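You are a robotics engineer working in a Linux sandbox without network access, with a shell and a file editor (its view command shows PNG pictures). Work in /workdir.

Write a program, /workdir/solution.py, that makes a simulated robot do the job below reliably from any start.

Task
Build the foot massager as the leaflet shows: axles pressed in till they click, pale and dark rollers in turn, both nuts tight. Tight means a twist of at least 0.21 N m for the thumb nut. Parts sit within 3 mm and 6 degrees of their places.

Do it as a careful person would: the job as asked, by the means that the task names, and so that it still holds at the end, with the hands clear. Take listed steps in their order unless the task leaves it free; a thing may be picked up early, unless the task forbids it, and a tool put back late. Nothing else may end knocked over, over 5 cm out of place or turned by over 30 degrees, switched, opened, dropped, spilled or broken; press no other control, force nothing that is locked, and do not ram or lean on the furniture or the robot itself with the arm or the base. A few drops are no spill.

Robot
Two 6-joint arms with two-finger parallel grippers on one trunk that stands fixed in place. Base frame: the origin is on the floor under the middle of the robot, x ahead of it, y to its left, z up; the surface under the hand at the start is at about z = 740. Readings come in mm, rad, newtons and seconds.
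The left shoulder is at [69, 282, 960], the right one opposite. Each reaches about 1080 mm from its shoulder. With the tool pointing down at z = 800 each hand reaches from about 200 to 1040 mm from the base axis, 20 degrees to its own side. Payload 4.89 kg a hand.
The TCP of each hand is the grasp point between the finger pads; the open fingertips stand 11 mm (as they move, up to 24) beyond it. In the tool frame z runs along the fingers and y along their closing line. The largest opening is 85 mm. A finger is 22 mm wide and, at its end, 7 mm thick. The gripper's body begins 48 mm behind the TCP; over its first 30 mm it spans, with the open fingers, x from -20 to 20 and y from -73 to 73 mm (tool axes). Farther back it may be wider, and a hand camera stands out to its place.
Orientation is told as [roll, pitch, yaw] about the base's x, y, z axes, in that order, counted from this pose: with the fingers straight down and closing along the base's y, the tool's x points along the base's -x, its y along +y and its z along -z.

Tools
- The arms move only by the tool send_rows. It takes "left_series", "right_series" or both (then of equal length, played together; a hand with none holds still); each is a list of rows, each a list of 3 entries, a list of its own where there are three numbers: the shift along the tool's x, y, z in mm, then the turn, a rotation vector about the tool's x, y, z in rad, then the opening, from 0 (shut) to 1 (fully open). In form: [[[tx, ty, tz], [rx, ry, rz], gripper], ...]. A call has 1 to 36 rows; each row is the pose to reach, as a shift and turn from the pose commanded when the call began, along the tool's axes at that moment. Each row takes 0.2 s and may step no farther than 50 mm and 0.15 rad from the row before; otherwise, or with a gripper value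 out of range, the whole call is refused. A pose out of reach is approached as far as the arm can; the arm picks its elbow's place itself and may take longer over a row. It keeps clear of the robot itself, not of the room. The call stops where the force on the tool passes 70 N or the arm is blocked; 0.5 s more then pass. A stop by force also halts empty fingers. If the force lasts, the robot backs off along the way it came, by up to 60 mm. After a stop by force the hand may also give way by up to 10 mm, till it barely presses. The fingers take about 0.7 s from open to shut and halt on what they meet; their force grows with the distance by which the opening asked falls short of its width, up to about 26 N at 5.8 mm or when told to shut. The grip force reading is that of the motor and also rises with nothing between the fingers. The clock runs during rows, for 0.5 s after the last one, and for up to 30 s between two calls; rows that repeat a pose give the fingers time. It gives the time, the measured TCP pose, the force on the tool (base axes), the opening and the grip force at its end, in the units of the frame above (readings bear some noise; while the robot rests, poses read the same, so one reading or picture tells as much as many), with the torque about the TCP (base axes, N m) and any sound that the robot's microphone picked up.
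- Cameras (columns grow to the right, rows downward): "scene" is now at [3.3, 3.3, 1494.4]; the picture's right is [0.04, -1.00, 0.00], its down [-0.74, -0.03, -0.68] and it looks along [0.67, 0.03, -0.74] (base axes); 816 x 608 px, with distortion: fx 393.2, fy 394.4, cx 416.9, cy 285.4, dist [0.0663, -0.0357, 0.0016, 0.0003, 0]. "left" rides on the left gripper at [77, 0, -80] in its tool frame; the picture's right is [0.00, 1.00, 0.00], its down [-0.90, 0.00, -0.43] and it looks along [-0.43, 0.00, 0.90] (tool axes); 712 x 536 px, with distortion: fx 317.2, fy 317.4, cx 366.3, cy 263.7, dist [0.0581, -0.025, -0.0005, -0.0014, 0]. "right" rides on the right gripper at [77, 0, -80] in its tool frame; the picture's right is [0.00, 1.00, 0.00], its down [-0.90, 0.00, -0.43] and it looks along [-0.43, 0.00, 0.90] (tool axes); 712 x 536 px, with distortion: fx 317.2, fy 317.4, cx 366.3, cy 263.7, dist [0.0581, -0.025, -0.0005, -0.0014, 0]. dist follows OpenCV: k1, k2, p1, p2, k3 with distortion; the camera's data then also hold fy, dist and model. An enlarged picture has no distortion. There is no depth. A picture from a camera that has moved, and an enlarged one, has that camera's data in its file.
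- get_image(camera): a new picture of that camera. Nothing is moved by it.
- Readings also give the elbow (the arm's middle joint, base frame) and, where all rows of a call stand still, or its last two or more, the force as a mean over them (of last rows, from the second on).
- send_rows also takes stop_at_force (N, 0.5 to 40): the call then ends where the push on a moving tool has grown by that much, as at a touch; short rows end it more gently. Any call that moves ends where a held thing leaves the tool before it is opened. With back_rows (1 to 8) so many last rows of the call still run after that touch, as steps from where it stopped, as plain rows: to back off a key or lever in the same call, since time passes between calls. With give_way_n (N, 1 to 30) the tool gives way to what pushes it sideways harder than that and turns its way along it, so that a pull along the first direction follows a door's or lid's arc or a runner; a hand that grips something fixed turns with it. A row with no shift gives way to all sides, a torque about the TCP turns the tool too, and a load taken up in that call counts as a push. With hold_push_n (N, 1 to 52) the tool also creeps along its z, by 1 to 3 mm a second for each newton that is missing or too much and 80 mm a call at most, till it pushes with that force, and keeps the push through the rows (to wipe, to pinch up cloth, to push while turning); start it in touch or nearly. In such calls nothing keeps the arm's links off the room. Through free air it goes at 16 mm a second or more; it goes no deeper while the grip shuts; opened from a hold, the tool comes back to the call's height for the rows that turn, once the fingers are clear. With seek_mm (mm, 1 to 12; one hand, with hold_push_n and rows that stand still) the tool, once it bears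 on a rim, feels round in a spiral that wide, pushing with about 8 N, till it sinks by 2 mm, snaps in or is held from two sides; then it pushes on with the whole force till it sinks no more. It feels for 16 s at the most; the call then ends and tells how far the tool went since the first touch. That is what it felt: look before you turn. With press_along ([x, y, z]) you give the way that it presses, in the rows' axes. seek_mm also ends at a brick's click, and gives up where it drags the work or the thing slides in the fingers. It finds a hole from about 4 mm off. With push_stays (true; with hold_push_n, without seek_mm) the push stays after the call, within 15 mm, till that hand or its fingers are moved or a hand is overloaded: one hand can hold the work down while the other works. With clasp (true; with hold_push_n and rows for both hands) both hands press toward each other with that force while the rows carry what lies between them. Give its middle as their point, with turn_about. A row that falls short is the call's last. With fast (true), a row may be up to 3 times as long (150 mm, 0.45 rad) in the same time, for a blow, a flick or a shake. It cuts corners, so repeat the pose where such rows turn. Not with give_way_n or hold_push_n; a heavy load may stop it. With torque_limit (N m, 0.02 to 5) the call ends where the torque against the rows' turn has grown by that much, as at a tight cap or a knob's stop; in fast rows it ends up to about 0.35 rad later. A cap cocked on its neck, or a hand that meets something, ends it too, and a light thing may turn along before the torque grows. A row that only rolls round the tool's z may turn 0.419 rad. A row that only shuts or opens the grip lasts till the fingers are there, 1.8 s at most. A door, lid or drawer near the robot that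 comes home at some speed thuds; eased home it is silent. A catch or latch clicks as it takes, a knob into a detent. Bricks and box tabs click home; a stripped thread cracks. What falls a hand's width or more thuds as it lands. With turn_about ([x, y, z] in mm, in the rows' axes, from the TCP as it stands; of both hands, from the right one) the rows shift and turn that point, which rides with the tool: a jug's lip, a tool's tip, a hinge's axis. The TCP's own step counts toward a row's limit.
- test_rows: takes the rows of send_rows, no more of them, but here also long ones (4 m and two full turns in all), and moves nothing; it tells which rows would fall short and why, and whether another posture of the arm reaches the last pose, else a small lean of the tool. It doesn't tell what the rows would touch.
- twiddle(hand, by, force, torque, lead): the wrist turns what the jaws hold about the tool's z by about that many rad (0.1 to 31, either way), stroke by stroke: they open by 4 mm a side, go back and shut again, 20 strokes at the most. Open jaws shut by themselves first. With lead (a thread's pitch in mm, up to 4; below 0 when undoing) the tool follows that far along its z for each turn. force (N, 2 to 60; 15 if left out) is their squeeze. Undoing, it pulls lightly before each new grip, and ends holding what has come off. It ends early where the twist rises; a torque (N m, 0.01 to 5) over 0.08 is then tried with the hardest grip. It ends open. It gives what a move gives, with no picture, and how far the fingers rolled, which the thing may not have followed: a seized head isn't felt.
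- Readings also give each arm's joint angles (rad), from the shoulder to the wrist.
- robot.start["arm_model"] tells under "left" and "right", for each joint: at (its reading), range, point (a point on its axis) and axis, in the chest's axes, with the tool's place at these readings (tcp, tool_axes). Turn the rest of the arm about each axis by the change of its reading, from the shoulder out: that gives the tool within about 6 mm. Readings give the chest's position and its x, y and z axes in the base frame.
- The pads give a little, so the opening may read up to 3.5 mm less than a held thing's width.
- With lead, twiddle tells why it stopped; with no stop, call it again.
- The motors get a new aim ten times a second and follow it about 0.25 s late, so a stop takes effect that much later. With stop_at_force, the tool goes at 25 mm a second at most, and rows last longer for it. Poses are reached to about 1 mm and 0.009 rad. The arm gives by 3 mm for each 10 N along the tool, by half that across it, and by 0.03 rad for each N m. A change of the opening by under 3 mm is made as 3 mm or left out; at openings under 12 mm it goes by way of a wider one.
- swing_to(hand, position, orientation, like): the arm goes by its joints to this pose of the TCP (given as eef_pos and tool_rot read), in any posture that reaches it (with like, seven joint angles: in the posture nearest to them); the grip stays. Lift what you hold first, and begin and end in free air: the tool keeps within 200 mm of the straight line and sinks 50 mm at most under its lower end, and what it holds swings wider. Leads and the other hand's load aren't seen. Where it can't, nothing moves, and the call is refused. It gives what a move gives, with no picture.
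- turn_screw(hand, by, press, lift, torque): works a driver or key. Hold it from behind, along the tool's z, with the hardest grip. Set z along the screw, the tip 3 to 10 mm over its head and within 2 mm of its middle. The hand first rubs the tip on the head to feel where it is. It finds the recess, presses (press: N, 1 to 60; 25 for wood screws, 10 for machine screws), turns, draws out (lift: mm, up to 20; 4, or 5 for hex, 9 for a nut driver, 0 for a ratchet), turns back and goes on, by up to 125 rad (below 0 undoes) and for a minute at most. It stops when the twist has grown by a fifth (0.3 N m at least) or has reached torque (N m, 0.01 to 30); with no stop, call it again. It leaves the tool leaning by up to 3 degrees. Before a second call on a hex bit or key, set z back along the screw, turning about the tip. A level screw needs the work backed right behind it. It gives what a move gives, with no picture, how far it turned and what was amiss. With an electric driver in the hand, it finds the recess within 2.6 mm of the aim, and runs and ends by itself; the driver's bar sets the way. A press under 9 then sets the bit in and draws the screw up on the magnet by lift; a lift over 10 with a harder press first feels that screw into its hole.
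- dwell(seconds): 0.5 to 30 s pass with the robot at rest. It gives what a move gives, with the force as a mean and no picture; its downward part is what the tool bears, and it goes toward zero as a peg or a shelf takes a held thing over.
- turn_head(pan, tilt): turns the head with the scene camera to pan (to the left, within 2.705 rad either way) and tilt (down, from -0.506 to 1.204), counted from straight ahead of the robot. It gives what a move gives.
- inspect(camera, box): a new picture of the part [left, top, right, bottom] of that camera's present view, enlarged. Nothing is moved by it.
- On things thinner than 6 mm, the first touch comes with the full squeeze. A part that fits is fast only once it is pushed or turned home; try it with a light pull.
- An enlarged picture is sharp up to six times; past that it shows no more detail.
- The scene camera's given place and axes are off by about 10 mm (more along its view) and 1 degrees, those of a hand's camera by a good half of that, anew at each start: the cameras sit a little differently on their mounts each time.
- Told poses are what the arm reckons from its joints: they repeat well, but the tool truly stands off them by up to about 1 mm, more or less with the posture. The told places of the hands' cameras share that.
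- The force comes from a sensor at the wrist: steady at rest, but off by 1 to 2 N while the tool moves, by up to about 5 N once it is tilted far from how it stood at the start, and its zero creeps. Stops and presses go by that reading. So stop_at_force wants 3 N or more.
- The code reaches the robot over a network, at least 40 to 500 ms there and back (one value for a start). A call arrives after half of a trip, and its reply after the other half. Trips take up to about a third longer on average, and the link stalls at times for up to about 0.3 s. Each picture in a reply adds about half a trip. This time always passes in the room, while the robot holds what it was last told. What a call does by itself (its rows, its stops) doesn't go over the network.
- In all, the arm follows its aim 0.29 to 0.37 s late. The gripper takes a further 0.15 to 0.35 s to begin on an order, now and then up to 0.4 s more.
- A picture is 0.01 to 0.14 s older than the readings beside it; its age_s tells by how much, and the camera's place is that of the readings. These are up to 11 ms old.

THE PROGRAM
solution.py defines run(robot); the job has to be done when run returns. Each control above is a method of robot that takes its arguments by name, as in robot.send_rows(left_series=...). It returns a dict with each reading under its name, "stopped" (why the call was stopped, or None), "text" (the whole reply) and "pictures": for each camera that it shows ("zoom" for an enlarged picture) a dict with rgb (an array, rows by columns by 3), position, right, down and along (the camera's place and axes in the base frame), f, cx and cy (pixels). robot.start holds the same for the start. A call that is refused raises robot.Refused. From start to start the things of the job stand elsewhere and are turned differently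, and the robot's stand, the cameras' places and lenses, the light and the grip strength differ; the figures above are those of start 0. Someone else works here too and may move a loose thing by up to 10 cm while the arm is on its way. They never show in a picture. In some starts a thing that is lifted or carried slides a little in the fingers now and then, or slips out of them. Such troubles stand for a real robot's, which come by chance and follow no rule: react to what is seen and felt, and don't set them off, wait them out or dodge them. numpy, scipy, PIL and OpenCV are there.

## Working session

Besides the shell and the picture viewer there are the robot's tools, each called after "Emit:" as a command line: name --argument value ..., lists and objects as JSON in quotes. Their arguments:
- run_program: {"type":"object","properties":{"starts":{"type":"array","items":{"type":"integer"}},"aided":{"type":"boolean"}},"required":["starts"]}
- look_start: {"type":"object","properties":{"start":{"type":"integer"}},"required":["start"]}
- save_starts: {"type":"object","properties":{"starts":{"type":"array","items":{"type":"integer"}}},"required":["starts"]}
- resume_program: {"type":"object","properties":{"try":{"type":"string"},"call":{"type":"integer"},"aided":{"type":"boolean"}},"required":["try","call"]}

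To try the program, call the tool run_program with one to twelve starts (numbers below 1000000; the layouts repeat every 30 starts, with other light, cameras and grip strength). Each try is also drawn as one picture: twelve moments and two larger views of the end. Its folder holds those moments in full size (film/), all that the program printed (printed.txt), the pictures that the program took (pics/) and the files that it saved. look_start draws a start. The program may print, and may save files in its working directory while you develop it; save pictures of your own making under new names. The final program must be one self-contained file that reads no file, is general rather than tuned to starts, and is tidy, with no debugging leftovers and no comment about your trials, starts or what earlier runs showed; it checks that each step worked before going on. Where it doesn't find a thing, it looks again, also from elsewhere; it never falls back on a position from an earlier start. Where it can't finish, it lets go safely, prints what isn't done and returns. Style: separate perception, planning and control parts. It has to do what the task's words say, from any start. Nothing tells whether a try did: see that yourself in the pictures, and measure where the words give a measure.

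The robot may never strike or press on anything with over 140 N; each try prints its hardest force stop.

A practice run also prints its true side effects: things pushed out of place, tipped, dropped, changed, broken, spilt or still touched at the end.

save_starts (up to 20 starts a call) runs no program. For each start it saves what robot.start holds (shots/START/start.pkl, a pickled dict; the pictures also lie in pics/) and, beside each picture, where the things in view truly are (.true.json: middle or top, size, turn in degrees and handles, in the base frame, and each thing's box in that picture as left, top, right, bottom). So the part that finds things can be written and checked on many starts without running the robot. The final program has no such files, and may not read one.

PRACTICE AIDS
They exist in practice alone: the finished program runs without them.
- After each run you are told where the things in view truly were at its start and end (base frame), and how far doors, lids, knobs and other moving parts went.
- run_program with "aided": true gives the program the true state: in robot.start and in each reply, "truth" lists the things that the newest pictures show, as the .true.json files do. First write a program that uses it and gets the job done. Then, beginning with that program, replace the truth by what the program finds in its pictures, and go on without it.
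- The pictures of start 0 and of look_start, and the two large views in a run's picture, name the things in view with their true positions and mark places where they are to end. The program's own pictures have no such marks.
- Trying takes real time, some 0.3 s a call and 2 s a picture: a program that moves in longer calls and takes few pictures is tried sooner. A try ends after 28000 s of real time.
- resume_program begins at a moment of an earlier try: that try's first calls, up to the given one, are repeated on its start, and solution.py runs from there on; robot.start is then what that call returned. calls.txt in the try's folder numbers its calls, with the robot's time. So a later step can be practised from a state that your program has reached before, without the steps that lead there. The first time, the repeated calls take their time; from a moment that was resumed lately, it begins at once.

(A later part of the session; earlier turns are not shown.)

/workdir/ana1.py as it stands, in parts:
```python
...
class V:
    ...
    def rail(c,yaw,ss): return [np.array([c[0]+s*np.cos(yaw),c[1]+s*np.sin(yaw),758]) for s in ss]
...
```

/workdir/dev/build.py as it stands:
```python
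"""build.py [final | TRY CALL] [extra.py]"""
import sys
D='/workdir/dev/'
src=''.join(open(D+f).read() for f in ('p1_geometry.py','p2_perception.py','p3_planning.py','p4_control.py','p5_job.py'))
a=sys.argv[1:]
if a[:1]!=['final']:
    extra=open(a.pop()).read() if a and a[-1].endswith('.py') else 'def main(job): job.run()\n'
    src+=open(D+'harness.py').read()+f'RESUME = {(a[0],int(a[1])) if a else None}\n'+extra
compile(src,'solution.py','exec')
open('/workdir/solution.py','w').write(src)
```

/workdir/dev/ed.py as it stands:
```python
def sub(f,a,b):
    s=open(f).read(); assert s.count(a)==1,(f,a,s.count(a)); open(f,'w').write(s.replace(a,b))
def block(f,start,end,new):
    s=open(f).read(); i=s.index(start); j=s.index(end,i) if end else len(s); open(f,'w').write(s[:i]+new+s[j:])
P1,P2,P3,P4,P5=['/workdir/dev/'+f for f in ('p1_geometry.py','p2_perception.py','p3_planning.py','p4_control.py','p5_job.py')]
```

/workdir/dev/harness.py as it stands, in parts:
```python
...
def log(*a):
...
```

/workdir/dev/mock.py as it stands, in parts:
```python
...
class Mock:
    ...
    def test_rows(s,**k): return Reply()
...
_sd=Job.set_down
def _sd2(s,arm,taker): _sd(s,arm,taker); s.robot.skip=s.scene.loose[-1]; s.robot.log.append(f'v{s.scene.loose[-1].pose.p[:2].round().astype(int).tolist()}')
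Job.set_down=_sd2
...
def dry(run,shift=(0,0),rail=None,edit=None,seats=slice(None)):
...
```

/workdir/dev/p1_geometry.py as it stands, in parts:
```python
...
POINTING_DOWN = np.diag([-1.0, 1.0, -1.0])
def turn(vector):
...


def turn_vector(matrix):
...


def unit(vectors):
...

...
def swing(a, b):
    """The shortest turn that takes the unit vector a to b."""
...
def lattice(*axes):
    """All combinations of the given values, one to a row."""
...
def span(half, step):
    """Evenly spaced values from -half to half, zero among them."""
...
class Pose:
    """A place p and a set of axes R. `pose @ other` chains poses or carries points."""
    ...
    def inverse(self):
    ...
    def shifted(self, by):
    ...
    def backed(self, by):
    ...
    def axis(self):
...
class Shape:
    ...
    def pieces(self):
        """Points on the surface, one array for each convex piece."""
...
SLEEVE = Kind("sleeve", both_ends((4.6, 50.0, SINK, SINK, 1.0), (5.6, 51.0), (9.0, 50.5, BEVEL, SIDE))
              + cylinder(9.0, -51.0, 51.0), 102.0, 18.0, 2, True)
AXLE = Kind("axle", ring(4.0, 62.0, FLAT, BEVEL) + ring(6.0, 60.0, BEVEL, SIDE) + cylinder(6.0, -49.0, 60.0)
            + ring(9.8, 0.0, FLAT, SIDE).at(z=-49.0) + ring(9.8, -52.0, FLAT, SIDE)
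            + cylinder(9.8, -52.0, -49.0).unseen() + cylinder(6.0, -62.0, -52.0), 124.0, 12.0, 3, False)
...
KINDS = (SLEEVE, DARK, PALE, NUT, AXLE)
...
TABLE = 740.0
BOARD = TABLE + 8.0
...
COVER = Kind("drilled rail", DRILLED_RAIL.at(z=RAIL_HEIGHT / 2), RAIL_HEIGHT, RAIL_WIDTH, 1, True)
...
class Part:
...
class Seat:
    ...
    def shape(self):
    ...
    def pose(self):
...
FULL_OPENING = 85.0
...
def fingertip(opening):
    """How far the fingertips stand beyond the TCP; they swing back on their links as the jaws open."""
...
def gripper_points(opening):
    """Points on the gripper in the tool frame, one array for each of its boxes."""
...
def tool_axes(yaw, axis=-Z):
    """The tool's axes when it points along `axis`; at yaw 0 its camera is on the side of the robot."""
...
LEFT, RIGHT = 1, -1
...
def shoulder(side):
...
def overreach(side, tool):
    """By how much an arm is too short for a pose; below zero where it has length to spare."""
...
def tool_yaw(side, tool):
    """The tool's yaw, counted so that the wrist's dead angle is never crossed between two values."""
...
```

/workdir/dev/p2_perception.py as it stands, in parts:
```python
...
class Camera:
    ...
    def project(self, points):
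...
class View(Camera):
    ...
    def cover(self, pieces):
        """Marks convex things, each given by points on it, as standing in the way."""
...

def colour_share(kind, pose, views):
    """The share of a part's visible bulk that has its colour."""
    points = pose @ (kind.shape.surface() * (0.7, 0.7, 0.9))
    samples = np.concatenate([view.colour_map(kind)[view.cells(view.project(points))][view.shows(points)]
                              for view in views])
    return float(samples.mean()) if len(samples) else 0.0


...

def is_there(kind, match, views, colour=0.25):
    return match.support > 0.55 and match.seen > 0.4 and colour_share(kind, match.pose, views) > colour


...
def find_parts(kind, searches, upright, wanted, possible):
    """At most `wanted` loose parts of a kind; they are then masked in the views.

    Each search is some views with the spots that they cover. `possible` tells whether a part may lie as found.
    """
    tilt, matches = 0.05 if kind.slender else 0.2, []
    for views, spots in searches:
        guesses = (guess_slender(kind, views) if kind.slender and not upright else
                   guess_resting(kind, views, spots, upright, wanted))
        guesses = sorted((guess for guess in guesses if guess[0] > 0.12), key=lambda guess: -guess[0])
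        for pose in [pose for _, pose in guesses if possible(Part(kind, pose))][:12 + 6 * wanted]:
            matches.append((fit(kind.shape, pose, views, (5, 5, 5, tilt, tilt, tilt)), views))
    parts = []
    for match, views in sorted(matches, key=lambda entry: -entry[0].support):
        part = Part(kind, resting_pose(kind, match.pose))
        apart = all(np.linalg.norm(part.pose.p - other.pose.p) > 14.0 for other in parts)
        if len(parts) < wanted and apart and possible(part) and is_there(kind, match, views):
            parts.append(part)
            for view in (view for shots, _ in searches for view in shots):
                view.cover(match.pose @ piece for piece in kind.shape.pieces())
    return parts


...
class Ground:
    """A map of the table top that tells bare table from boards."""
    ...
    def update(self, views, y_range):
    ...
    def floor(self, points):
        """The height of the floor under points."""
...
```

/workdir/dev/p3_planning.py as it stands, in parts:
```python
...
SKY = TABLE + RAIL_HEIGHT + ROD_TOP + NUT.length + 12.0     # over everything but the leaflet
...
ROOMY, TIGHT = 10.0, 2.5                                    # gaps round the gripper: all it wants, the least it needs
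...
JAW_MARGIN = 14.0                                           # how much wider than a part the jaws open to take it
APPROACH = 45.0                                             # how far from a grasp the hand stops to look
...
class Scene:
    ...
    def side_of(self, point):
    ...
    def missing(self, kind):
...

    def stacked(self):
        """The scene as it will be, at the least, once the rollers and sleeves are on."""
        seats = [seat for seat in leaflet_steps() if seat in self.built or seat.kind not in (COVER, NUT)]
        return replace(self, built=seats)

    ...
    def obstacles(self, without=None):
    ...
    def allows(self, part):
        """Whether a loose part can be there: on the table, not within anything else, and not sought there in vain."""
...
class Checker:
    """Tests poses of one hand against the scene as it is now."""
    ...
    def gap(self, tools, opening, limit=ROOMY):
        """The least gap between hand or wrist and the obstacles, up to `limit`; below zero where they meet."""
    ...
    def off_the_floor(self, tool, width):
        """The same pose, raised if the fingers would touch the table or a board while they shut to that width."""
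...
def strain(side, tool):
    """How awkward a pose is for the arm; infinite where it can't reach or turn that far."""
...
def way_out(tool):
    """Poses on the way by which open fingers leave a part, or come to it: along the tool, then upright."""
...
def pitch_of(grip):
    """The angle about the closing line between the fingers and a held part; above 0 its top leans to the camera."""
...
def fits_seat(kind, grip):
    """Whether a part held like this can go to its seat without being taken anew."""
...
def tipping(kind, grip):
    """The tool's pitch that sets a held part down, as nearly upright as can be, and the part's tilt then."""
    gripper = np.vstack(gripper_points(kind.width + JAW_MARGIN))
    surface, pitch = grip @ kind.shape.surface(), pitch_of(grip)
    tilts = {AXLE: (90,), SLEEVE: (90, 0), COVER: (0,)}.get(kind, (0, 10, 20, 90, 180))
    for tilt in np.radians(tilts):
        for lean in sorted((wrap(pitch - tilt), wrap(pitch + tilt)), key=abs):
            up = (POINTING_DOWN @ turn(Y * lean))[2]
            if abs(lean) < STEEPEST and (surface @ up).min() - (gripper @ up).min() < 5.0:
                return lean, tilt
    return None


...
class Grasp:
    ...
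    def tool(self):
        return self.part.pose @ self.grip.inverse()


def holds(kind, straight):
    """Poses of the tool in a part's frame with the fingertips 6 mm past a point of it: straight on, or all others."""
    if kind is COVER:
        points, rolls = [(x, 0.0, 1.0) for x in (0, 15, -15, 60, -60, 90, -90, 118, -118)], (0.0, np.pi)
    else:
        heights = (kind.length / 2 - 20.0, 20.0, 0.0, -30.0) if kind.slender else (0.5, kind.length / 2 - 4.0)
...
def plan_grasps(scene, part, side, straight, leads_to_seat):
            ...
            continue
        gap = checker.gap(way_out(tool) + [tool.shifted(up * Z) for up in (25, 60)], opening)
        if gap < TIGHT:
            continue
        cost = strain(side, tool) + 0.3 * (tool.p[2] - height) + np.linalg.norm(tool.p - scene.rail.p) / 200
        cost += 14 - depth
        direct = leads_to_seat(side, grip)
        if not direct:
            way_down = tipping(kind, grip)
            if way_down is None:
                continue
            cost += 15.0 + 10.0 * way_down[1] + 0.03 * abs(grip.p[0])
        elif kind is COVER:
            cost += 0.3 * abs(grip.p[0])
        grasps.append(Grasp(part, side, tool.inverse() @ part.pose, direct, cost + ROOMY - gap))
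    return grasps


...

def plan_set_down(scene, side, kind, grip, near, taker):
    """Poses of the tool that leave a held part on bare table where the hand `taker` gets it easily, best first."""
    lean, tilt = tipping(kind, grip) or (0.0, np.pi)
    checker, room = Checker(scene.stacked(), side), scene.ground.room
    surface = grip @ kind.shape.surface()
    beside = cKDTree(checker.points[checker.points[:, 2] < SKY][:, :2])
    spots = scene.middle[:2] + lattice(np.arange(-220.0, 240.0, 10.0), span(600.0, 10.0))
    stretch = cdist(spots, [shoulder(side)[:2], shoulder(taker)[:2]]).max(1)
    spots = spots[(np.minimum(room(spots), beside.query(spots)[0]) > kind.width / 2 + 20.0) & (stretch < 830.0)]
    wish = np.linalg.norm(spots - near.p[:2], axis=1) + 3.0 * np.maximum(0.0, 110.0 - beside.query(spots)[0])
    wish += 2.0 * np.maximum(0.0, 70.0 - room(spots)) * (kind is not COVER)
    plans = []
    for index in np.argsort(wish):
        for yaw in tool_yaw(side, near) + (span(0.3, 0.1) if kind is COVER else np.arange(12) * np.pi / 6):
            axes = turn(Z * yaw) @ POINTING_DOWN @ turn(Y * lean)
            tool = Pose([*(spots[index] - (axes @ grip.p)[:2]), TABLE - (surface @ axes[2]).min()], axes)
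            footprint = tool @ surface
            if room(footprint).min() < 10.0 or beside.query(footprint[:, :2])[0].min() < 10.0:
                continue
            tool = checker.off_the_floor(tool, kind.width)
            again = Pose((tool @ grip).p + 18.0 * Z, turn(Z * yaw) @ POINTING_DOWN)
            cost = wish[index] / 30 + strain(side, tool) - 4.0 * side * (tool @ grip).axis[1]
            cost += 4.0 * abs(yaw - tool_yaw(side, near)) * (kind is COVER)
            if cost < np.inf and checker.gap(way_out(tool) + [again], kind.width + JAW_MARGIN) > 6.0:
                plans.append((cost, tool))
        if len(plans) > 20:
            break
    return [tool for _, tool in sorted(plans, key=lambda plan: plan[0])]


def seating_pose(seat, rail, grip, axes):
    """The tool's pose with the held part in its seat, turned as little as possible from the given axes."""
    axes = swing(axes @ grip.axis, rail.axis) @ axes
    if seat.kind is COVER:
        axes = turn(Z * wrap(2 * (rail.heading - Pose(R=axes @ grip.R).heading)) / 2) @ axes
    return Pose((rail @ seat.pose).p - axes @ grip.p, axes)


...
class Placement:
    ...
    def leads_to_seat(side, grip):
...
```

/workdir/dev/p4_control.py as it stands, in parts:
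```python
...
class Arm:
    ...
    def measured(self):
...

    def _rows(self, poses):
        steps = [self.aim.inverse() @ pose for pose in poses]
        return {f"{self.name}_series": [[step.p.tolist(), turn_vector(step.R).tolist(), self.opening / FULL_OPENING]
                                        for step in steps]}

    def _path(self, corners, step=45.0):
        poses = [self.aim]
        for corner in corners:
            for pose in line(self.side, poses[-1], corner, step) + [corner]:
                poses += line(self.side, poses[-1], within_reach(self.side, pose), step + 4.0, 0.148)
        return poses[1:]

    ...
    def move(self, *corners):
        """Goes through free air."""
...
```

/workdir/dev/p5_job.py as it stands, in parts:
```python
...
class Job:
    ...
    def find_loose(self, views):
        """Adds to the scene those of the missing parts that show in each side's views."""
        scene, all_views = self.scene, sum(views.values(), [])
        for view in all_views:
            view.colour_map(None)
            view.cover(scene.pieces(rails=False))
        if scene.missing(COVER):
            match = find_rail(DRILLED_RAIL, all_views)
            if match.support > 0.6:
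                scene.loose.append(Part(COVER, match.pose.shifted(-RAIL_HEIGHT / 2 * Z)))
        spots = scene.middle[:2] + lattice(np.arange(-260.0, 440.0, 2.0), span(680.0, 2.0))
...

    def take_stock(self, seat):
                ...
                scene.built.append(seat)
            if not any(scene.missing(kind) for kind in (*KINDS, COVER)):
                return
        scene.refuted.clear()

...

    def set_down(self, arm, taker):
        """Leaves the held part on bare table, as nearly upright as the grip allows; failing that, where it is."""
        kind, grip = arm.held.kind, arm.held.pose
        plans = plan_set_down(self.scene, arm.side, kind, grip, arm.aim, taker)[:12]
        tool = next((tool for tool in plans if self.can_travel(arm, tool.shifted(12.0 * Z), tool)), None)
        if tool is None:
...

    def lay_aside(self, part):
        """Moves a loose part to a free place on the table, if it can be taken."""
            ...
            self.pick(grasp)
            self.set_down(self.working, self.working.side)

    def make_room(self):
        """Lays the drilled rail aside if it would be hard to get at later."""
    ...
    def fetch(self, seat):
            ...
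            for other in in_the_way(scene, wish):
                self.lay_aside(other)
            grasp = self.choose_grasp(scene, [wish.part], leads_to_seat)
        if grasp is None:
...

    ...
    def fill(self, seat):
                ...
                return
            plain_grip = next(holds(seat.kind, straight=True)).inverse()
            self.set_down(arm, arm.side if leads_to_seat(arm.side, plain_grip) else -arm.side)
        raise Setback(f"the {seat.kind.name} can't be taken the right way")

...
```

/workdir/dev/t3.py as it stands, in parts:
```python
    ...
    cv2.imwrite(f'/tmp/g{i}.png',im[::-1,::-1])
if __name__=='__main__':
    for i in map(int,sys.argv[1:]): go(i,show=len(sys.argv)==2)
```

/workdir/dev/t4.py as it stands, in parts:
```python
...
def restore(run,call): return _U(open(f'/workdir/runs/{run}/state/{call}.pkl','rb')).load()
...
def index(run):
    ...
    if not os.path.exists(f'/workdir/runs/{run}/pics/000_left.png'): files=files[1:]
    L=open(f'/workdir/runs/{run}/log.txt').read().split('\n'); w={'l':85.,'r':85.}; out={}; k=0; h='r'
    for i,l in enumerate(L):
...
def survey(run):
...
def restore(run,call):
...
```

```bash
cd /workdir; python3 - <<'E'
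exec(open('/workdir/dev/ed.py').read())
# 1. rows keep the sense of long turns
block(P4,'    def _rows(self, poses):','    def _path(','''    def _rows(self, poses):
        """The poses as rows; a turn of more than half a circle keeps its sense."""
        rows, twist = [], np.zeros(3)
        for step in (self.aim.inverse() @ pose for pose in poses):
            short = turn_vector(step.R)
            ways = np.array([short, short - 2 * np.pi * unit(short)])
            twist = ways[np.argmin(np.linalg.norm(ways - twist, axis=1))]
            rows.append([step.p.tolist(), twist.tolist(), self.opening / FULL_OPENING])
        return {f"{self.name}_series": rows}

''')
# 2. set-down with the next grasp in mind
block(P3,'def plan_set_down(','def seating_pose(','''def next_grip(kind, tilt):
    """The grip in which a part that rests with this tilt is best taken: from above, or aslant if slender and lying."""
    plain = next(holds(kind, straight=True))
    if not kind.slender or tilt == 0:
        return plain.inverse()
    pad = fingertip(kind.width) - 6.0
    return (plain.backed(-pad) @ Pose(R=turn(Y * np.radians(50.0)))).backed(pad).inverse()


def retaking_pose(kind, tilt, pose, yaw):
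    """The tool's pose for taking a part again that was set down in this pose, with this tilt."""
    if not kind.slender or tilt == 0:
        return Pose(pose.p + 18.0 * Z, tool_axes(yaw))
    heading = np.arctan2(pose.axis[1], pose.axis[0])
    return Pose(pose.p + 4.0 * Z, turn(Z * heading) @ turn(Y * np.pi / 2)) @ next_grip(kind, tilt).inverse()


def plan_set_down(scene, side, kind, grip, near, taker):
    """Poses of the tool that leave a held part on bare table where the hand `taker` gets it easily, best first."""
    lean, tilt = tipping(kind, grip)
    stacked, room = scene.stacked(), scene.ground.room
    checker, surface, opening = Checker(stacked, side), grip @ kind.shape.surface(), kind.width + JAW_MARGIN
    takers_checker = Checker(stacked, taker)
    beside = cKDTree(checker.points[checker.points[:, 2] < SKY][:, :2])
    spots = scene.middle[:2] + lattice(np.arange(-220.0, 240.0, 10.0), span(600.0, 10.0))
    stretch = cdist(spots, [shoulder(side)[:2], shoulder(taker)[:2]]).max(1)
    spots = spots[(np.minimum(room(spots), beside.query(spots)[0]) > kind.width / 2 + 20.0) & (stretch < 830.0)]
    wish = np.linalg.norm(spots - near.p[:2], axis=1) + 3.0 * np.maximum(0.0, 110.0 - beside.query(spots)[0])
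    wish += 2.0 * np.maximum(0.0, 70.0 - room(spots)) * (kind is not COVER)
    good, makeshift = [], []
    for index in np.argsort(wish):
        for yaw in tool_yaw(side, near) + (span(0.3, 0.1) if kind is COVER else np.arange(12) * np.pi / 6):
            axes = turn(Z * yaw) @ POINTING_DOWN @ turn(Y * lean)
            tool = Pose([*(spots[index] - (axes @ grip.p)[:2]), TABLE - (surface @ axes[2]).min()], axes)
            footprint = tool @ surface
            if room(footprint).min() < 10.0 or beside.query(footprint[:, :2])[0].min() < 10.0:
                continue
            again = retaking_pose(kind, tilt, tool @ grip, yaw)
            handy = (strain(taker, again) < np.inf and overreach(taker, again.backed(APPROACH)) < -15.0
                     and takers_checker.gap(way_out(again), opening) > 6.0)
            if not handy and len(makeshift) > 20:
                continue
            tool = checker.off_the_floor(tool, kind.width)
            cost = wish[index] / 30 + strain(side, tool) + 4.0 * abs(yaw - tool_yaw(side, near)) * (kind is COVER)
            if cost < np.inf and checker.gap(way_out(tool), opening) > 6.0:
                (good if handy else makeshift).append((cost, tool))
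        if len(good) > 20:
            break
    return [tool for _, tool in sorted(good or makeshift, key=lambda plan: plan[0])]


''')
sub(P3,'''    """The tool's pitch that sets a held part down, as nearly upright as can be, and the part's tilt then."""''',
'''    """The tool's pitch that sets a held part down, as nearly upright as can be, and the part's tilt then.

    If no pitch sets it down gently, the tilt is infinite.
    """''')
sub(P3,'''                return lean, tilt
    return None
''','''                return lean, tilt
    return 0.0, np.inf
''')
sub(P3,'''            way_down = tipping(kind, grip)
            if way_down is None:
                continue
            cost += 15.0 + 10.0 * way_down[1] + 0.03 * abs(grip.p[0])
''','''            cost += 15.0 + 10.0 * tipping(kind, grip)[1] + 0.03 * abs(grip.p[0])
''')
sub(P3,'''cost + ROOMY - gap))
    return grasps
''','''cost + ROOMY - gap))
    return [grasp for grasp in grasps if grasp.cost < np.inf]
''')
sub(P5,'''            plain_grip = next(holds(seat.kind, straight=True)).inverse()
            self.set_down(arm, arm.side if leads_to_seat(arm.side, plain_grip) else -arm.side)
''','''            grip = next_grip(seat.kind, tipping(seat.kind, arm.held.pose)[1])
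            self.set_down(arm, arm.side if leads_to_seat(arm.side, grip) else -arm.side)
''')
# 3. a part that stands out from its surroundings by its colour needs fewer edges
sub(P2,'''def colour_share(kind, pose, views):
    """The share of a part's visible bulk that has its colour."""
    points = pose @ (kind.shape.surface() * (0.7, 0.7, 0.9))
''','''def colour_share(kind, pose, views, scale=(0.7, 0.7, 0.9)):
    """The share of a part's visible bulk, shrunk or swollen by `scale`, that has its colour."""
    points = pose @ (kind.shape.surface() * scale)
''')
sub(P2,'''def is_there(kind, match, views, colour=0.25):
    return match.support > 0.55 and match.seen > 0.4 and colour_share(kind, match.pose, views) > colour
''','''def evidence(kind, match, views):
    """How surely a match is a part: by its edges, and by how its colour stands out from what is round it."""
    contrast = colour_share(kind, match.pose, views) - colour_share(kind, match.pose, views, (2.5, 2.5, 1.1))
    return match.support + 0.2 * max(contrast, 0.0)


def is_there(kind, match, views, colour=0.25):
    return evidence(kind, match, views) > 0.55 and match.seen > 0.4 and colour_share(kind, match.pose, views) > colour
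''')
sub(P2,'''sorted(matches, key=lambda entry: -entry[0].support)''','''sorted(matches, key=lambda entry: -evidence(kind, *entry))''')
# 4. the ground is mapped only from views in which every part is masked
sub(P3,'''    def stacked(self):''','''    def accounted_for(self):
        return not any(self.missing(kind) for kind in (*KINDS, COVER))

    def stacked(self):''')
sub(P5,'''            if not any(scene.missing(kind) for kind in (*KINDS, COVER)):
''','''            if scene.accounted_for():
''')
sub(P5,'''        for view in all_views:
            view.cover(scene.pieces(rails=True))
        for side, shots in views.items():
            scene.ground.update(shots, (y, y + 700.0 * side))
''','''        if scene.accounted_for() or not scene.ground.seen.any():    # a part that wasn't found would pass for a board
            for view in all_views:
                view.cover(scene.pieces(rails=True))
            for side, shots in views.items():
                scene.ground.update(shots, (y, y + 700.0 * side))
''')
E
awk 'length>120' dev/p[1-5]*.py
cat > dev/x.py <<'E'
exec(open('/workdir/dev/t4.py').read())
for k in (AXLE,SLEEVE):
    g=next_grip(k,np.pi/2); print(k.name,np.degrees(pitch_of(g)),g.p,fits_seat(k,g))
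    t=retaking_pose(k,np.pi/2,Pose((800,300,748),swing(Z,Y)),0); print(t.p,t.axis,np.degrees(np.pi-t.tilt),tool_yaw(LEFT,t))
E
python3 dev/x.py
```

```text
axle 50.00000000000001 [-32.17   0.    45.49] False
[800.   353.89 737.83] [-0.   -0.64  0.77] 140.0 1.5707963267948961
sleeve 50.00000000000001 [-23.75   0.    38.29] False
[800.   342.81 737.93] [-0.   -0.64  0.77] 140.0 1.570796326794896
```

```bash
cd /workdir; sed -i 's/Pose(R=turn(Y \* np.radians(50.0)))).backed(pad)/Pose(R=turn(-Y * np.radians(50.0)))).backed(pad)/' dev/p3_planning.py; python3 dev/x.py; nproc
cat > dev/m6.py <<'E'
def main(job):
    for side, a, b in ((LEFT, -1.5, 1.9), (RIGHT, 1.5, -1.9)):
        arm = job.arms[side]
        arm.move(Pose((600, side * 400, 1050), tool_axes(a)))
        goal = Pose((700, side * 420, 950), tool_axes(b, turn(X * side * -0.6) @ -Z))
        path = arm._path([goal], step=150.0)
        print(job.robot.test_rows(**arm._rows(path[::-(1 + len(path) // 20)][::-1]))['text'][:200])
        arm.move(goal); print(arm.measured().p, tool_yaw(side, arm.measured()))
E
python3 dev/build.py dev/m6.py
cat > dev/y.py <<'E'
exec(open('/workdir/dev/mock.py').read())
import multiprocessing as mp
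def one(a):
    run,seed=a; rng=np.random.default_rng(seed); k=int(rng.integers(3))
    def edit(sc):
        p=[p for p in sc.loose if p.kind is AXLE][0]
        others=replace(sc,loose=[q for q in sc.loose if q is not p]); tree=cKDTree(others.obstacles())
        while True:
            c=sc.rail.p+(rng.uniform(-120,90),rng.uniform(40,330),0); h=rng.uniform(-np.pi,np.pi)
            pose=Pose((*c[:2],0),turn(Z*h)@turn(Y*np.radians(92))); S=pose@AXLE.shape.surface()
            fl=sc.ground.floor(S); pose=pose.shifted(Z*(fl-S[:,2]).max()); 
            if tree.query(pose@AXLE.shape.surface())[0].min()>2 and sc.allows(Part(AXLE,pose)): break
        p.pose=pose; 
        for q in [q for q in sc.loose if q.kind is AXLE and q is not p][:0]: pass
        globals()['TAG']=f'{seed} {pose.p.round()} h{np.degrees(h):.0f}'
    try: dry(run,edit=edit,seats=slice(2,3))
    except Exception as e:
        import traceback; print(run,seed,traceback.format_exc()[-400:])
if __name__=='__main__':
    runs=sys.argv[1].split(','); n=int(sys.argv[2]); s0=int(sys.argv[3])
    with mp.Pool(int(os.environ.get('NP',2))) as P: P.map(one,[(r,s0+100*i+s) for s in range(n) for i,r in enumerate(runs)],1)
E
```

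```text
axle -50.00000000000001 [32.17  0.   45.49] True
[800.   353.89 766.17] [-0.   -0.64 -0.77] 39.99999999999998 1.570796326794897
sleeve -50.00000000000001 [23.75  0.   38.29] True
[800.   342.81 766.07] [-0.   -0.64 -0.77] 39.99999999999998 1.5707963267948957
2
```

Emit:
run_program --starts '[1]'

```text
start 1: the program ran to its end; ended at 22 s after 8 calls; force stops 0; side effects: none; picture: runs/021_start1/film.png
truly, at the start (base frame, mm): rod rail middle [672.0, 132.0, 816.0], turned -92.0 degrees; pale roller middle [551.0, 492.0, 760.0], turned -15.0 degrees; dark roller middle [623.0, -88.0, 760.0], turned -92.0 degrees; pale roller middle [562.0, -60.0, 760.0], turned -157.0 degrees; dark roller middle [666.0, 526.0, 760.0], turned -15.0 degrees; pale roller middle [562.0, 429.0, 760.0], turned -95.0 degrees; dark roller middle [620.0, -168.0, 760.0], turned -92.0 degrees; pale roller middle [542.0, -165.0, 760.0], turned -92.0 degrees; dark roller middle [640.0, 422.0, 760.0], turned -95.0 degrees; pale roller middle [555.0, 349.0, 760.0], turned -95.0 degrees; dark roller middle [617.0, -248.0, 760.0], turned -92.0 degrees; pale roller middle [533.0, -267.0, 760.0], turned -175.0 degrees; dark roller middle [633.0, 343.0, 760.0], turned -95.0 degrees; spacer sleeve middle [703.0, -76.0, 799.0], turned -92.0 degrees; spacer sleeve middle [701.0, -136.0, 799.0], turned -92.0 degrees; drilled rail middle [527.0, 127.0, 749.0], turned -72.0 degrees
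truly, at the end (base frame, mm): rod rail middle [672.0, 132.0, 816.0], turned -92.0 degrees; pale roller middle [551.0, 492.0, 760.0], turned -15.0 degrees; dark roller middle [623.0, -88.0, 760.0], turned -92.0 degrees; pale roller middle [562.0, -60.0, 760.0], turned -157.0 degrees; dark roller middle [666.0, 526.0, 760.0], turned -15.0 degrees; pale roller middle [562.0, 429.0, 760.0], turned -95.0 degrees; dark roller middle [620.0, -168.0, 760.0], turned -92.0 degrees; pale roller middle [542.0, -165.0, 760.0], turned -92.0 degrees; dark roller middle [640.0, 422.0, 760.0], turned -95.0 degrees; pale roller middle [555.0, 349.0, 760.0], turned -95.0 degrees; dark roller middle [617.0, -248.0, 760.0], turned -92.0 degrees; pale roller middle [533.0, -267.0, 760.0], turned -175.0 degrees; dark roller middle [633.0, 343.0, 760.0], turned -95.0 degrees; spacer sleeve middle [703.0, -76.0, 799.0], turned -92.0 degrees; spacer sleeve middle [701.0, -136.0, 799.0], turned -92.0 degrees; drilled rail middle [527.0, 127.0, 749.0], turned -72.0 degrees
every row is in reach
[700.2 420.4 950.1] 1.9023724218404516
every row is in reach
[ 699.6 -419.9  950.5] -1.8979052793160287
```

```bash
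cd /workdir; ls v/*.scene; time timeout 560 python3 dev/y.py 020_start19,019_start14,020_start18,017_start2,018_start36,017_start1,020_start16,020_start17 4 0 2>&1 | cut -c1-220
```

```text
v/015_start0.scene
v/016_start3.scene
v/016_start4.scene
v/017_start1.scene
v/017_start2.scene
v/017_start5.scene
v/017_start9.scene
v/018_start36.scene
v/018_start37.scene
v/018_start40.scene
v/018_start41.scene
100 [763. 239. 756.] h104 019_start14 (0, 0) [679.  26. 756.] 89 3s |L-55
0 [805.  45. 748.] h129 020_start19 (0, 0) [753.   4. 758.] 103 9s |FAIL left axle: the axle can't be taken where it lay
300 [798. 130. 756.] h20 017_start2 (0, 0) [772. -60. 757.] 120 5s |L-90v[881, 304]L-55
200 [814. 265. 755.] h-139 020_start18 (0, 0) [743.  73. 758.] 115 10s |L-90v[790, 168]L-55
500 [730. 359. 756.] h-32 017_start1 (0, 0) [671. 132. 757.] 87 6s |L-90v[821, 457]L-55
400 [637.  87. 748.] h-60 018_start36 (0, 0) [753.  19. 757.] 136 18s |Rv[578, -33]Rv[578, -33]Rv[578, -33]Rv[578, -33]FAIL left axle: the axle can't be taken where it lay
600 [753. 341. 756.] h-42 020_start16 (0, 0) [716.  22. 757.] 76 3s |L-55
700 [712. 132. 748.] h-86 020_start17 (0, 0) [640.  64. 757.] 88 10s |L-90v[743, 107]L-55
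1 [792. 200. 756.] h-61 020_start19 (0, 0) [753.   4. 758.] 103 5s |L-90v[879, 326]L-55
101 [635. 348. 756.] h-99 019_start14 (0, 0) [679.  26. 756.] 89 6s |L90v[598, 548]L-55
201 [730. 275. 756.] h-124 020_start18 (0, 0) [743.  73. 758.] 115 8s |L90v[790, 168]L-55
301 [715. 135. 756.] h175 017_start2 (0, 0) [772. -60. 757.] 120 3s |R-45
401 [824. 231. 756.] h119 018_start36 (0, 0) [753.  19. 757.] 136 3s |L-55
501 [685. 293. 756.] h21 017_start1 (0, 0) [671. 132. 757.] 87 7s |L-70v[821, 457]L-55
601 [785. 153. 748.] h175 020_start16 (0, 0) [716.  22. 757.] 76 5s |L90v[868, 357]L-55
701 [721. 334. 756.] h179 020_start17 (0, 0) [640.  64. 757.] 88 5s |L90v[823, 377]L-55
2 [836. 242. 756.] h-39 020_start19 (0, 0) [753.   4. 758.] 103 5s |L-90v[879, 326]L-55
102 [677. 354. 756.] h-93 019_start14 (0, 0) [679.  26. 756.] 89 6s |L90v[838, 398]L-55
202 [686. 240. 756.] h23 020_start18 (0, 0) [743.  73. 758.] 115 7s |L-125v[530, 318]L-55
302 [801. 270. 756.] h20 017_start2 (0, 0) [772. -60. 757.] 120 5s |L-90v[881, 374]L-55
402 [815. 129. 756.] h-67 018_start36 (0, 0) [753.  19. 757.] 136 7s |L-90v[818, 117]L-55
502 [581. 194. 748.] h102 017_start1 (0, 0) [671. 132. 757.] 87 3s |L-55
602 [673. 341. 756.] h21 020_start16 (0, 0) [716.  22. 757.] 76 3s |L-55
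702 [599. 206. 756.] h-7 020_start17 (0, 0) [640.  64. 757.] 88 5s |L-90v[823, 377]L-55
3 [653. 170. 756.] h-8 020_start19 (0, 0) [753.   4. 758.] 103 7s |L-90v[879, 326]L-55
103 [606. 119. 748.] h130 019_start14 (0, 0) [679.  26. 756.] 89 7s |L55v[838, 398]L-55
203 [781. 193. 748.] h166 020_start18 (0, 0) [743.  73. 758.] 115 7s |L90v[880, 378]L-55
303 [740. 215. 756.] h-81 017_start2 (0, 0) [772. -60. 757.] 120 13s |Lv[721, 444]L-90v[881, 304]L-55
403 [830. 139. 756.] h142 018_start36 (0, 0) [753.  19. 757.] 136 5s |L-55
603 [745. 216. 756.] h-152 020_start16 (0, 0) [716.  22. 757.] 76 7s |L125v[858, 357]L-55
503 [740. 216. 748.] h117 017_start1 (0, 0) [671. 132. 757.] 87 14s |L90v[821, 457]L-55
703 [683. 250. 756.] h-31 020_start17 (0, 0) [640.  64. 757.] 88 8s |L-90v[823, 377]L-55
real	3m11.246s
user	6m7.933s
sys	0m5.383s
```

```bash
cd /workdir; python3 - <<'E'
exec(open('/workdir/dev/ed.py').read())
sub(P5,'''    def set_down(self, arm, taker):
        """Leaves the held part on bare table, as nearly upright as the grip allows; failing that, where it is."""
        kind, grip = arm.held.kind, arm.held.pose
        plans = plan_set_down(self.scene, arm.side, kind, grip, arm.aim, taker)[:12]
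''','''    def set_down(self, arm, taker, keep_clear=()):
        """Leaves the held part on bare table, as nearly upright as the grip allows; failing that, where it is."""
        kind, grip = arm.held.kind, arm.held.pose
        plans = plan_set_down(self.scene, arm.side, kind, grip, arm.aim, taker, keep_clear)[:12]
''')
sub(P5,'''    def lay_aside(self, part):''','''    def lay_aside(self, part, keep_clear=()):''')
sub(P5,'''            self.set_down(self.working, self.working.side)

    def make_room''','''            self.set_down(self.working, self.working.side, keep_clear)

    def make_room''')
sub(P5,'''                self.lay_aside(other)
''','''                self.lay_aside(other, keep_clear=wish.swept())
''')
sub(P3,'''        return self.part.pose @ self.grip.inverse()
''','''        return self.part.pose @ self.grip.inverse()

    def swept(self):
        """Points on the gripper, low over the table, on its way to this grasp."""
        gripper = np.vstack(gripper_points(self.part.kind.width + JAW_MARGIN))
        points = np.vstack([tool @ gripper for tool in way_out(self.tool)])
        return points[points[:, 2] < BOARD + 40.0]
''')
sub(P3,'''near, taker):
    """Poses of the tool that leave a held part on bare table where the hand `taker` gets it easily, best first."""
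''','''near, taker, keep_clear):
    """Poses of the tool that leave a held part on bare table where the hand `taker` gets it easily, best first.

    The part is kept away from the points in `keep_clear`, as from the things on the table.
    """
''')
sub(P3,'''cKDTree(checker.points[checker.points[:, 2] < SKY][:, :2])''','''cKDTree(np.vstack([checker.points[checker.points[:, 2] < SKY], *keep_clear])[:, :2])''')
sub('/workdir/dev/mock.py','def _sd2(s,arm,taker): _sd(s,arm,taker);','def _sd2(s,*a): _sd(s,*a);')
E
cat > dev/x.py <<'E'
exec(open('/workdir/dev/mock.py').read())
def mk(p,h):
    def edit(sc):
        [q for q in sc.loose if q.kind is AXLE][0].pose=Pose(p,turn(Z*np.radians(h))@turn(Y*np.radians(92)))
    return edit
ims=[]
for run,p,h in (('018_start36',(637,87,748),-60),('020_start19',(805,45,748),129)):
    job=dry(run,edit=mk(p,h),seats=slice(2,3)); sc=job.scene
    im=np.full((600,600,3),255,np.uint8)
    P=sc.obstacles(); P=P[np.argsort(P[:,2])]
    for q in P: cv2.circle(im,(int(300-(q[1]-sc.rail.p[1])*1.2),int(300-(q[0]-sc.rail.p[0])*1.2)),1,(int(np.clip(255-(q[2]-740)*2,0,255)),60,int(np.clip((q[2]-740)*2,0,255))),-1)
    ims.append(im)
cv2.imwrite('v/a19.png',np.hstack(ims))
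E
python3 dev/x.py
```

```text
 018_start36 (0, 0) [753.  19. 757.] 136 17s |Rv[888, -413]L-125v[578, -3]L-55
 020_start19 (0, 0) [753.   4. 758.] 103 8s |FAIL left axle: the axle can't be taken where it lay
```

View /workdir/v/a19.png

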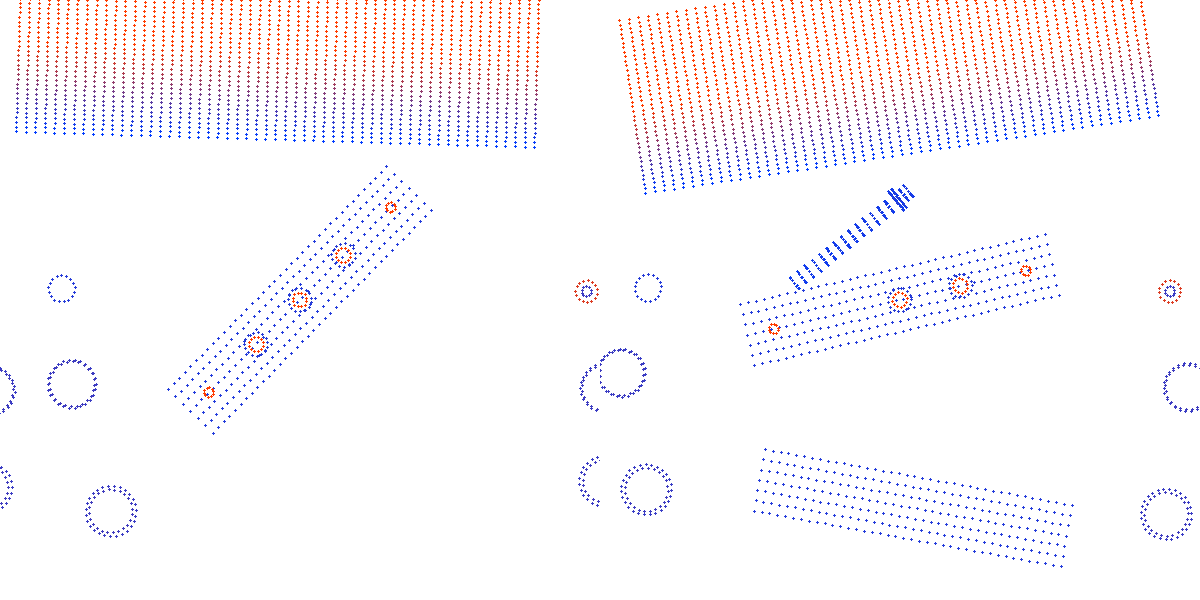

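```bash
cd /workdir; cat > dev/x.py <<'E'
exec(open('/workdir/dev/t4.py').read())
import multiprocessing as mp
_fp=find_parts
def fp(kind,searches,up,n,poss):
    r=_fp(kind,searches,up,n,poss); FOUND.extend(r); return r
find_parts=fp
def first(run):
    global FOUND; FOUND=[]
    job,V=survey(run); sc=job.scene; old=list(sc.loose); sc.loose=[p for p in old if p.kind is COVER]; sc.ground=Ground(sc.middle,sum(V.values(),[]))
    job.find_loose(V)
    bad=[(p.kind.name,p.pose.p.round()) for p in sc.loose if min([np.linalg.norm(p.pose.p-q.pose.p) for q in old if q.kind is p.kind]+[99])>2]
    print(run,'first',len(old),len(sc.loose),bad,flush=True)
def later(run,c0):
    global FOUND; FOUND=[]
    I=index(run); job=restore(run,c0); sc=job.scene; cs=[c for c in sorted(I) if c>c0][:4]; h=I[cs[0]][3]; side=LEFT if h=='left' else RIGHT
    V=[view(job,I[c][0],85,h) for c in cs]; old=list(sc.loose)
    sc.loose=[p for p in old if p.kind is not COVER and sc.side_of(p.pose.p)!=side]
    job.find_loose({side:V})
    new=[(p.kind.name,p.pose.p.round().tolist(),round(np.degrees(p.pose.tilt))) for p in FOUND if min([np.linalg.norm(p.pose.p-q.pose.p) for q in old if q.kind is p.kind]+[99])>4]
    print(run,c0,'missing',[k.name for k in KINDS+(COVER,) if sc.missing(k)],'new',new,flush=True)
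def do(a):
    try: first(a[0]) if len(a)==1 else later(*a)
    except Exception as e: print(a,repr(e),flush=True)
if __name__=='__main__':
    jobs=[]
    for run in sorted(os.path.basename(d) for d in glob.glob('/workdir/runs/01[789]_*')+glob.glob('/workdir/runs/020_*')):
        if run>='019': jobs.append((run,))
        cs=[int(m) for m in re.findall(r'== recover .*call (\d+)',open(f'/workdir/runs/{run}/log.txt').read())]
        jobs+=[(run,c) for c in (cs[:2] if run!='020_start19' else (68,252,633,694))]
    with mp.Pool(2) as P: P.map(do,jobs,1)
E
time timeout 570 python3 dev/x.py 2>&1 | cut -c1-200
```

```text
017_start1 90 missing [] new []
017_start2 74 missing [] new [('axle', [727.0, 214.0, 755.0], 92)]
017_start5 53 missing [] new [('axle', [715.0, 252.0, 809.0], 0)]
017_start2 102 missing [] new []
017_start5 114 missing [] new [('sleeve', [721.0, -87.0, 767.0], 87)]
018_start36 155 missing [] new [('dark roller', [710.0, 342.0, 760.0], 0)]
018_start36 177 missing [] new [('dark roller', [710.0, 342.0, 760.0], 0)]
017_start9 127 missing ['pale roller'] new []
018_start37 368 missing [] new []
018_start37 395 missing [] new []
018_start40 314 missing [] new [('dark roller', [819.0, -357.0, 770.0], 47)]
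018_start40 375 missing [] new [('dark roller', [816.0, -355.0, 770.0], 15)]
018_start41 367 missing ['dark roller'] new []
018_start41 137 missing [] new [('dark roller', [669.0, 284.0, 765.0], 36)]
019_start12 101 missing [] new [('pale roller', [617.0, 212.0, 760.0], 0)]
019_start12 first 20 20 []
019_start13 first 20 20 []
019_start14 first 20 20 []
019_start14 50 missing [] new [('axle', [641.0, 192.0, 749.0], 97)]
019_start15 156 missing [] new [('dark roller', [630.0, 333.0, 759.0], 0)]
019_start15 first 20 20 []
020_start16 first 20 20 []
020_start17 102 missing [] new [('axle', [664.0, 219.0, 800.0], 0)]
020_start17 first 20 20 []
020_start18 first 20 20 []
020_start18 150 missing ['pale roller'] new []
020_start19 first 20 20 []
020_start19 68 missing [] new [('axle', [786.0, 133.0, 752.0], 97)]
020_start19 252 missing [] new [('axle', [880.0, 336.0, 745.0], 93)]
020_start19 633 missing [] new []
020_start19 694 missing [] new [('axle', [869.0, 475.0, 747.0], 93)]
real	4m35.470s
user	8m50.820s
sys	0m6.070s
```

```bash
cd /workdir; grep -E '^== |SETBACK|find_parts' runs/018_start41/log.txt | sed -n '/call 3[3-6]/,$p' | head -n 24 | cut -c1-170; echo; grep -E '^== |SETBACK|find_parts|confirm' runs/018_start40/log.txt | sed -n '/call 29[0-9]/,$p' | head -n 30 | cut -c1-170; cat > dev/x.py <<'E'
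exec(open('/workdir/dev/t4.py').read())
run='018_start40'; I=index(run); ims=[]
for c0 in (314,375):
  job=restore(run,c0); cs=[c for c in sorted(I) if c>c0][:4]
  for c in cs:
    v=view(job,I[c][0],85,I[c][3]); u=v.project(np.array([818,-356,765.]))
    ims.append(cv2.resize(cv2.getRectSubPix(v.rgb[:,:,::-1].copy(),(130,130),(float(u[0]),float(u[1]))),None,fx=2.5,fy=2.5,interpolation=cv2.INTER_CUBIC))
cv2.imwrite('v/a19.png',np.vstack([np.hstack(ims[:4]),np.hstack(ims[4:])]))
E
python3 dev/x.py
```

```text
== middle pale roller of layer 4 (call 342, t 863.7)
== left dark roller of layer 4 (call 360, t 902.5)
!! SETBACK the dark roller is no longer where it was
== recover left dark roller of layer 4 (call 367, t 925.9)
    find_parts 1.3s sleeve up=True want 2: [([763.0, -120.0, 800.0], 0), ([765.0, -180.0, 800.0], 0)]
    find_parts 0.1s dark roller up=True want 1: []
    find_parts 5.3s nut up=False want 2: [([805.0, -228.0, 759.0], 0), ([768.0, -310.0, 759.0], 0)]
    find_parts 3.2s dark roller up=False want 1: []
    find_parts 0.9s dark roller up=True want 1: []
    find_parts 8.9s dark roller up=False want 1: []
    find_parts 2.5s dark roller up=True want 1: []
    find_parts 30.6s dark roller up=False want 1: []
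    find_parts 3.5s sleeve up=True want 2: [([765.0, -180.0, 800.0], 0), ([763.0, -120.0, 800.0], 0)]
    find_parts 0.5s dark roller up=True want 1: []
    find_parts 13.3s nut up=False want 2: [([805.0, -228.0, 759.0], 0), ([768.0, -310.0, 759.0], 0)]
    find_parts 10.0s dark roller up=False want 1: []
== left dark roller of layer 4 (call 428, t 1088.7)
!! SETBACK no dark roller is to be seen
== recover left dark roller of layer 4 (call 428, t 1088.7)
    find_parts 1.2s sleeve up=True want 2: [([763.0, -120.0, 801.0], 0), ([765.0, -180.0, 801.0], 0)]
    find_parts 0.1s dark roller up=True want 1: []
    find_parts 5.0s nut up=False want 2: [([805.0, -228.0, 759.0], 0), ([768.0, -310.0, 759.0], 0)]
    find_parts 2.6s dark roller up=False want 1: []
    find_parts 1.0s dark roller up=True want 1: [([670.0, 289.0, 759.0], 0)]

== middle pale roller of layer 4 (call 296, t 660.0)
    confirm_part 0.1s pale roller [ 594.52 -423.15  760.23] t0 d[ 0.26  0.8  -0.63] r[0. 0. 0.]
== left dark roller of layer 4 (call 314, t 694.6)
!! SETBACK no dark roller is to be seen
== recover left dark roller of layer 4 (call 314, t 694.6)
    find_parts 1.5s sleeve up=True want 2: [([760.0, -219.0, 799.0], 0), ([759.0, -279.0, 799.0], 0)]
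    find_parts 0.3s dark roller up=True want 1: []
    find_parts 6.1s nut up=False want 2: [([759.0, -344.0, 758.0], 0), ([675.0, -418.0, 758.0], 0)]
    find_parts 9.3s dark roller up=False want 1: []
    find_parts 1.0s dark roller up=True want 1: []
    find_parts 6.9s dark roller up=False want 1: []
    find_parts 2.4s dark roller up=True want 1: []
    find_parts 18.0s dark roller up=False want 1: []
    find_parts 3.7s sleeve up=True want 2: [([759.0, -279.0, 799.0], 0), ([759.0, -219.0, 799.0], 0)]
    find_parts 0.5s dark roller up=True want 1: []
    find_parts 15.8s nut up=False want 2: [([759.0, -344.0, 758.0], 0), ([675.0, -418.0, 758.0], 0)]
    find_parts 30.9s dark roller up=False want 1: []
== left dark roller of layer 4 (call 375, t 844.1)
!! SETBACK no dark roller is to be seen
== recover left dark roller of layer 4 (call 375, t 844.1)
    find_parts 1.4s sleeve up=True want 2: [([759.0, -279.0, 799.0], 0), ([759.0, -219.0, 799.0], 0)]
    find_parts 0.3s dark roller up=True want 1: []
    find_parts 5.6s nut up=False want 2: [([759.0, -344.0, 758.0], 0), ([675.0, -418.0, 759.0], 0)]
    find_parts 9.6s dark roller up=False want 1: []
    find_parts 0.9s dark roller up=True want 1: []
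    find_parts 7.9s dark roller up=False want 1: []
    find_parts 2.3s dark roller up=True want 1: []
    find_parts 25.6s dark roller up=False want 1: []
    find_parts 4.0s sleeve up=True want 2: [([759.0, -279.0, 799.0], 0), ([760.0, -219.0, 799.0], 0)]
    find_parts 0.7s dark roller up=True want 1: []
```

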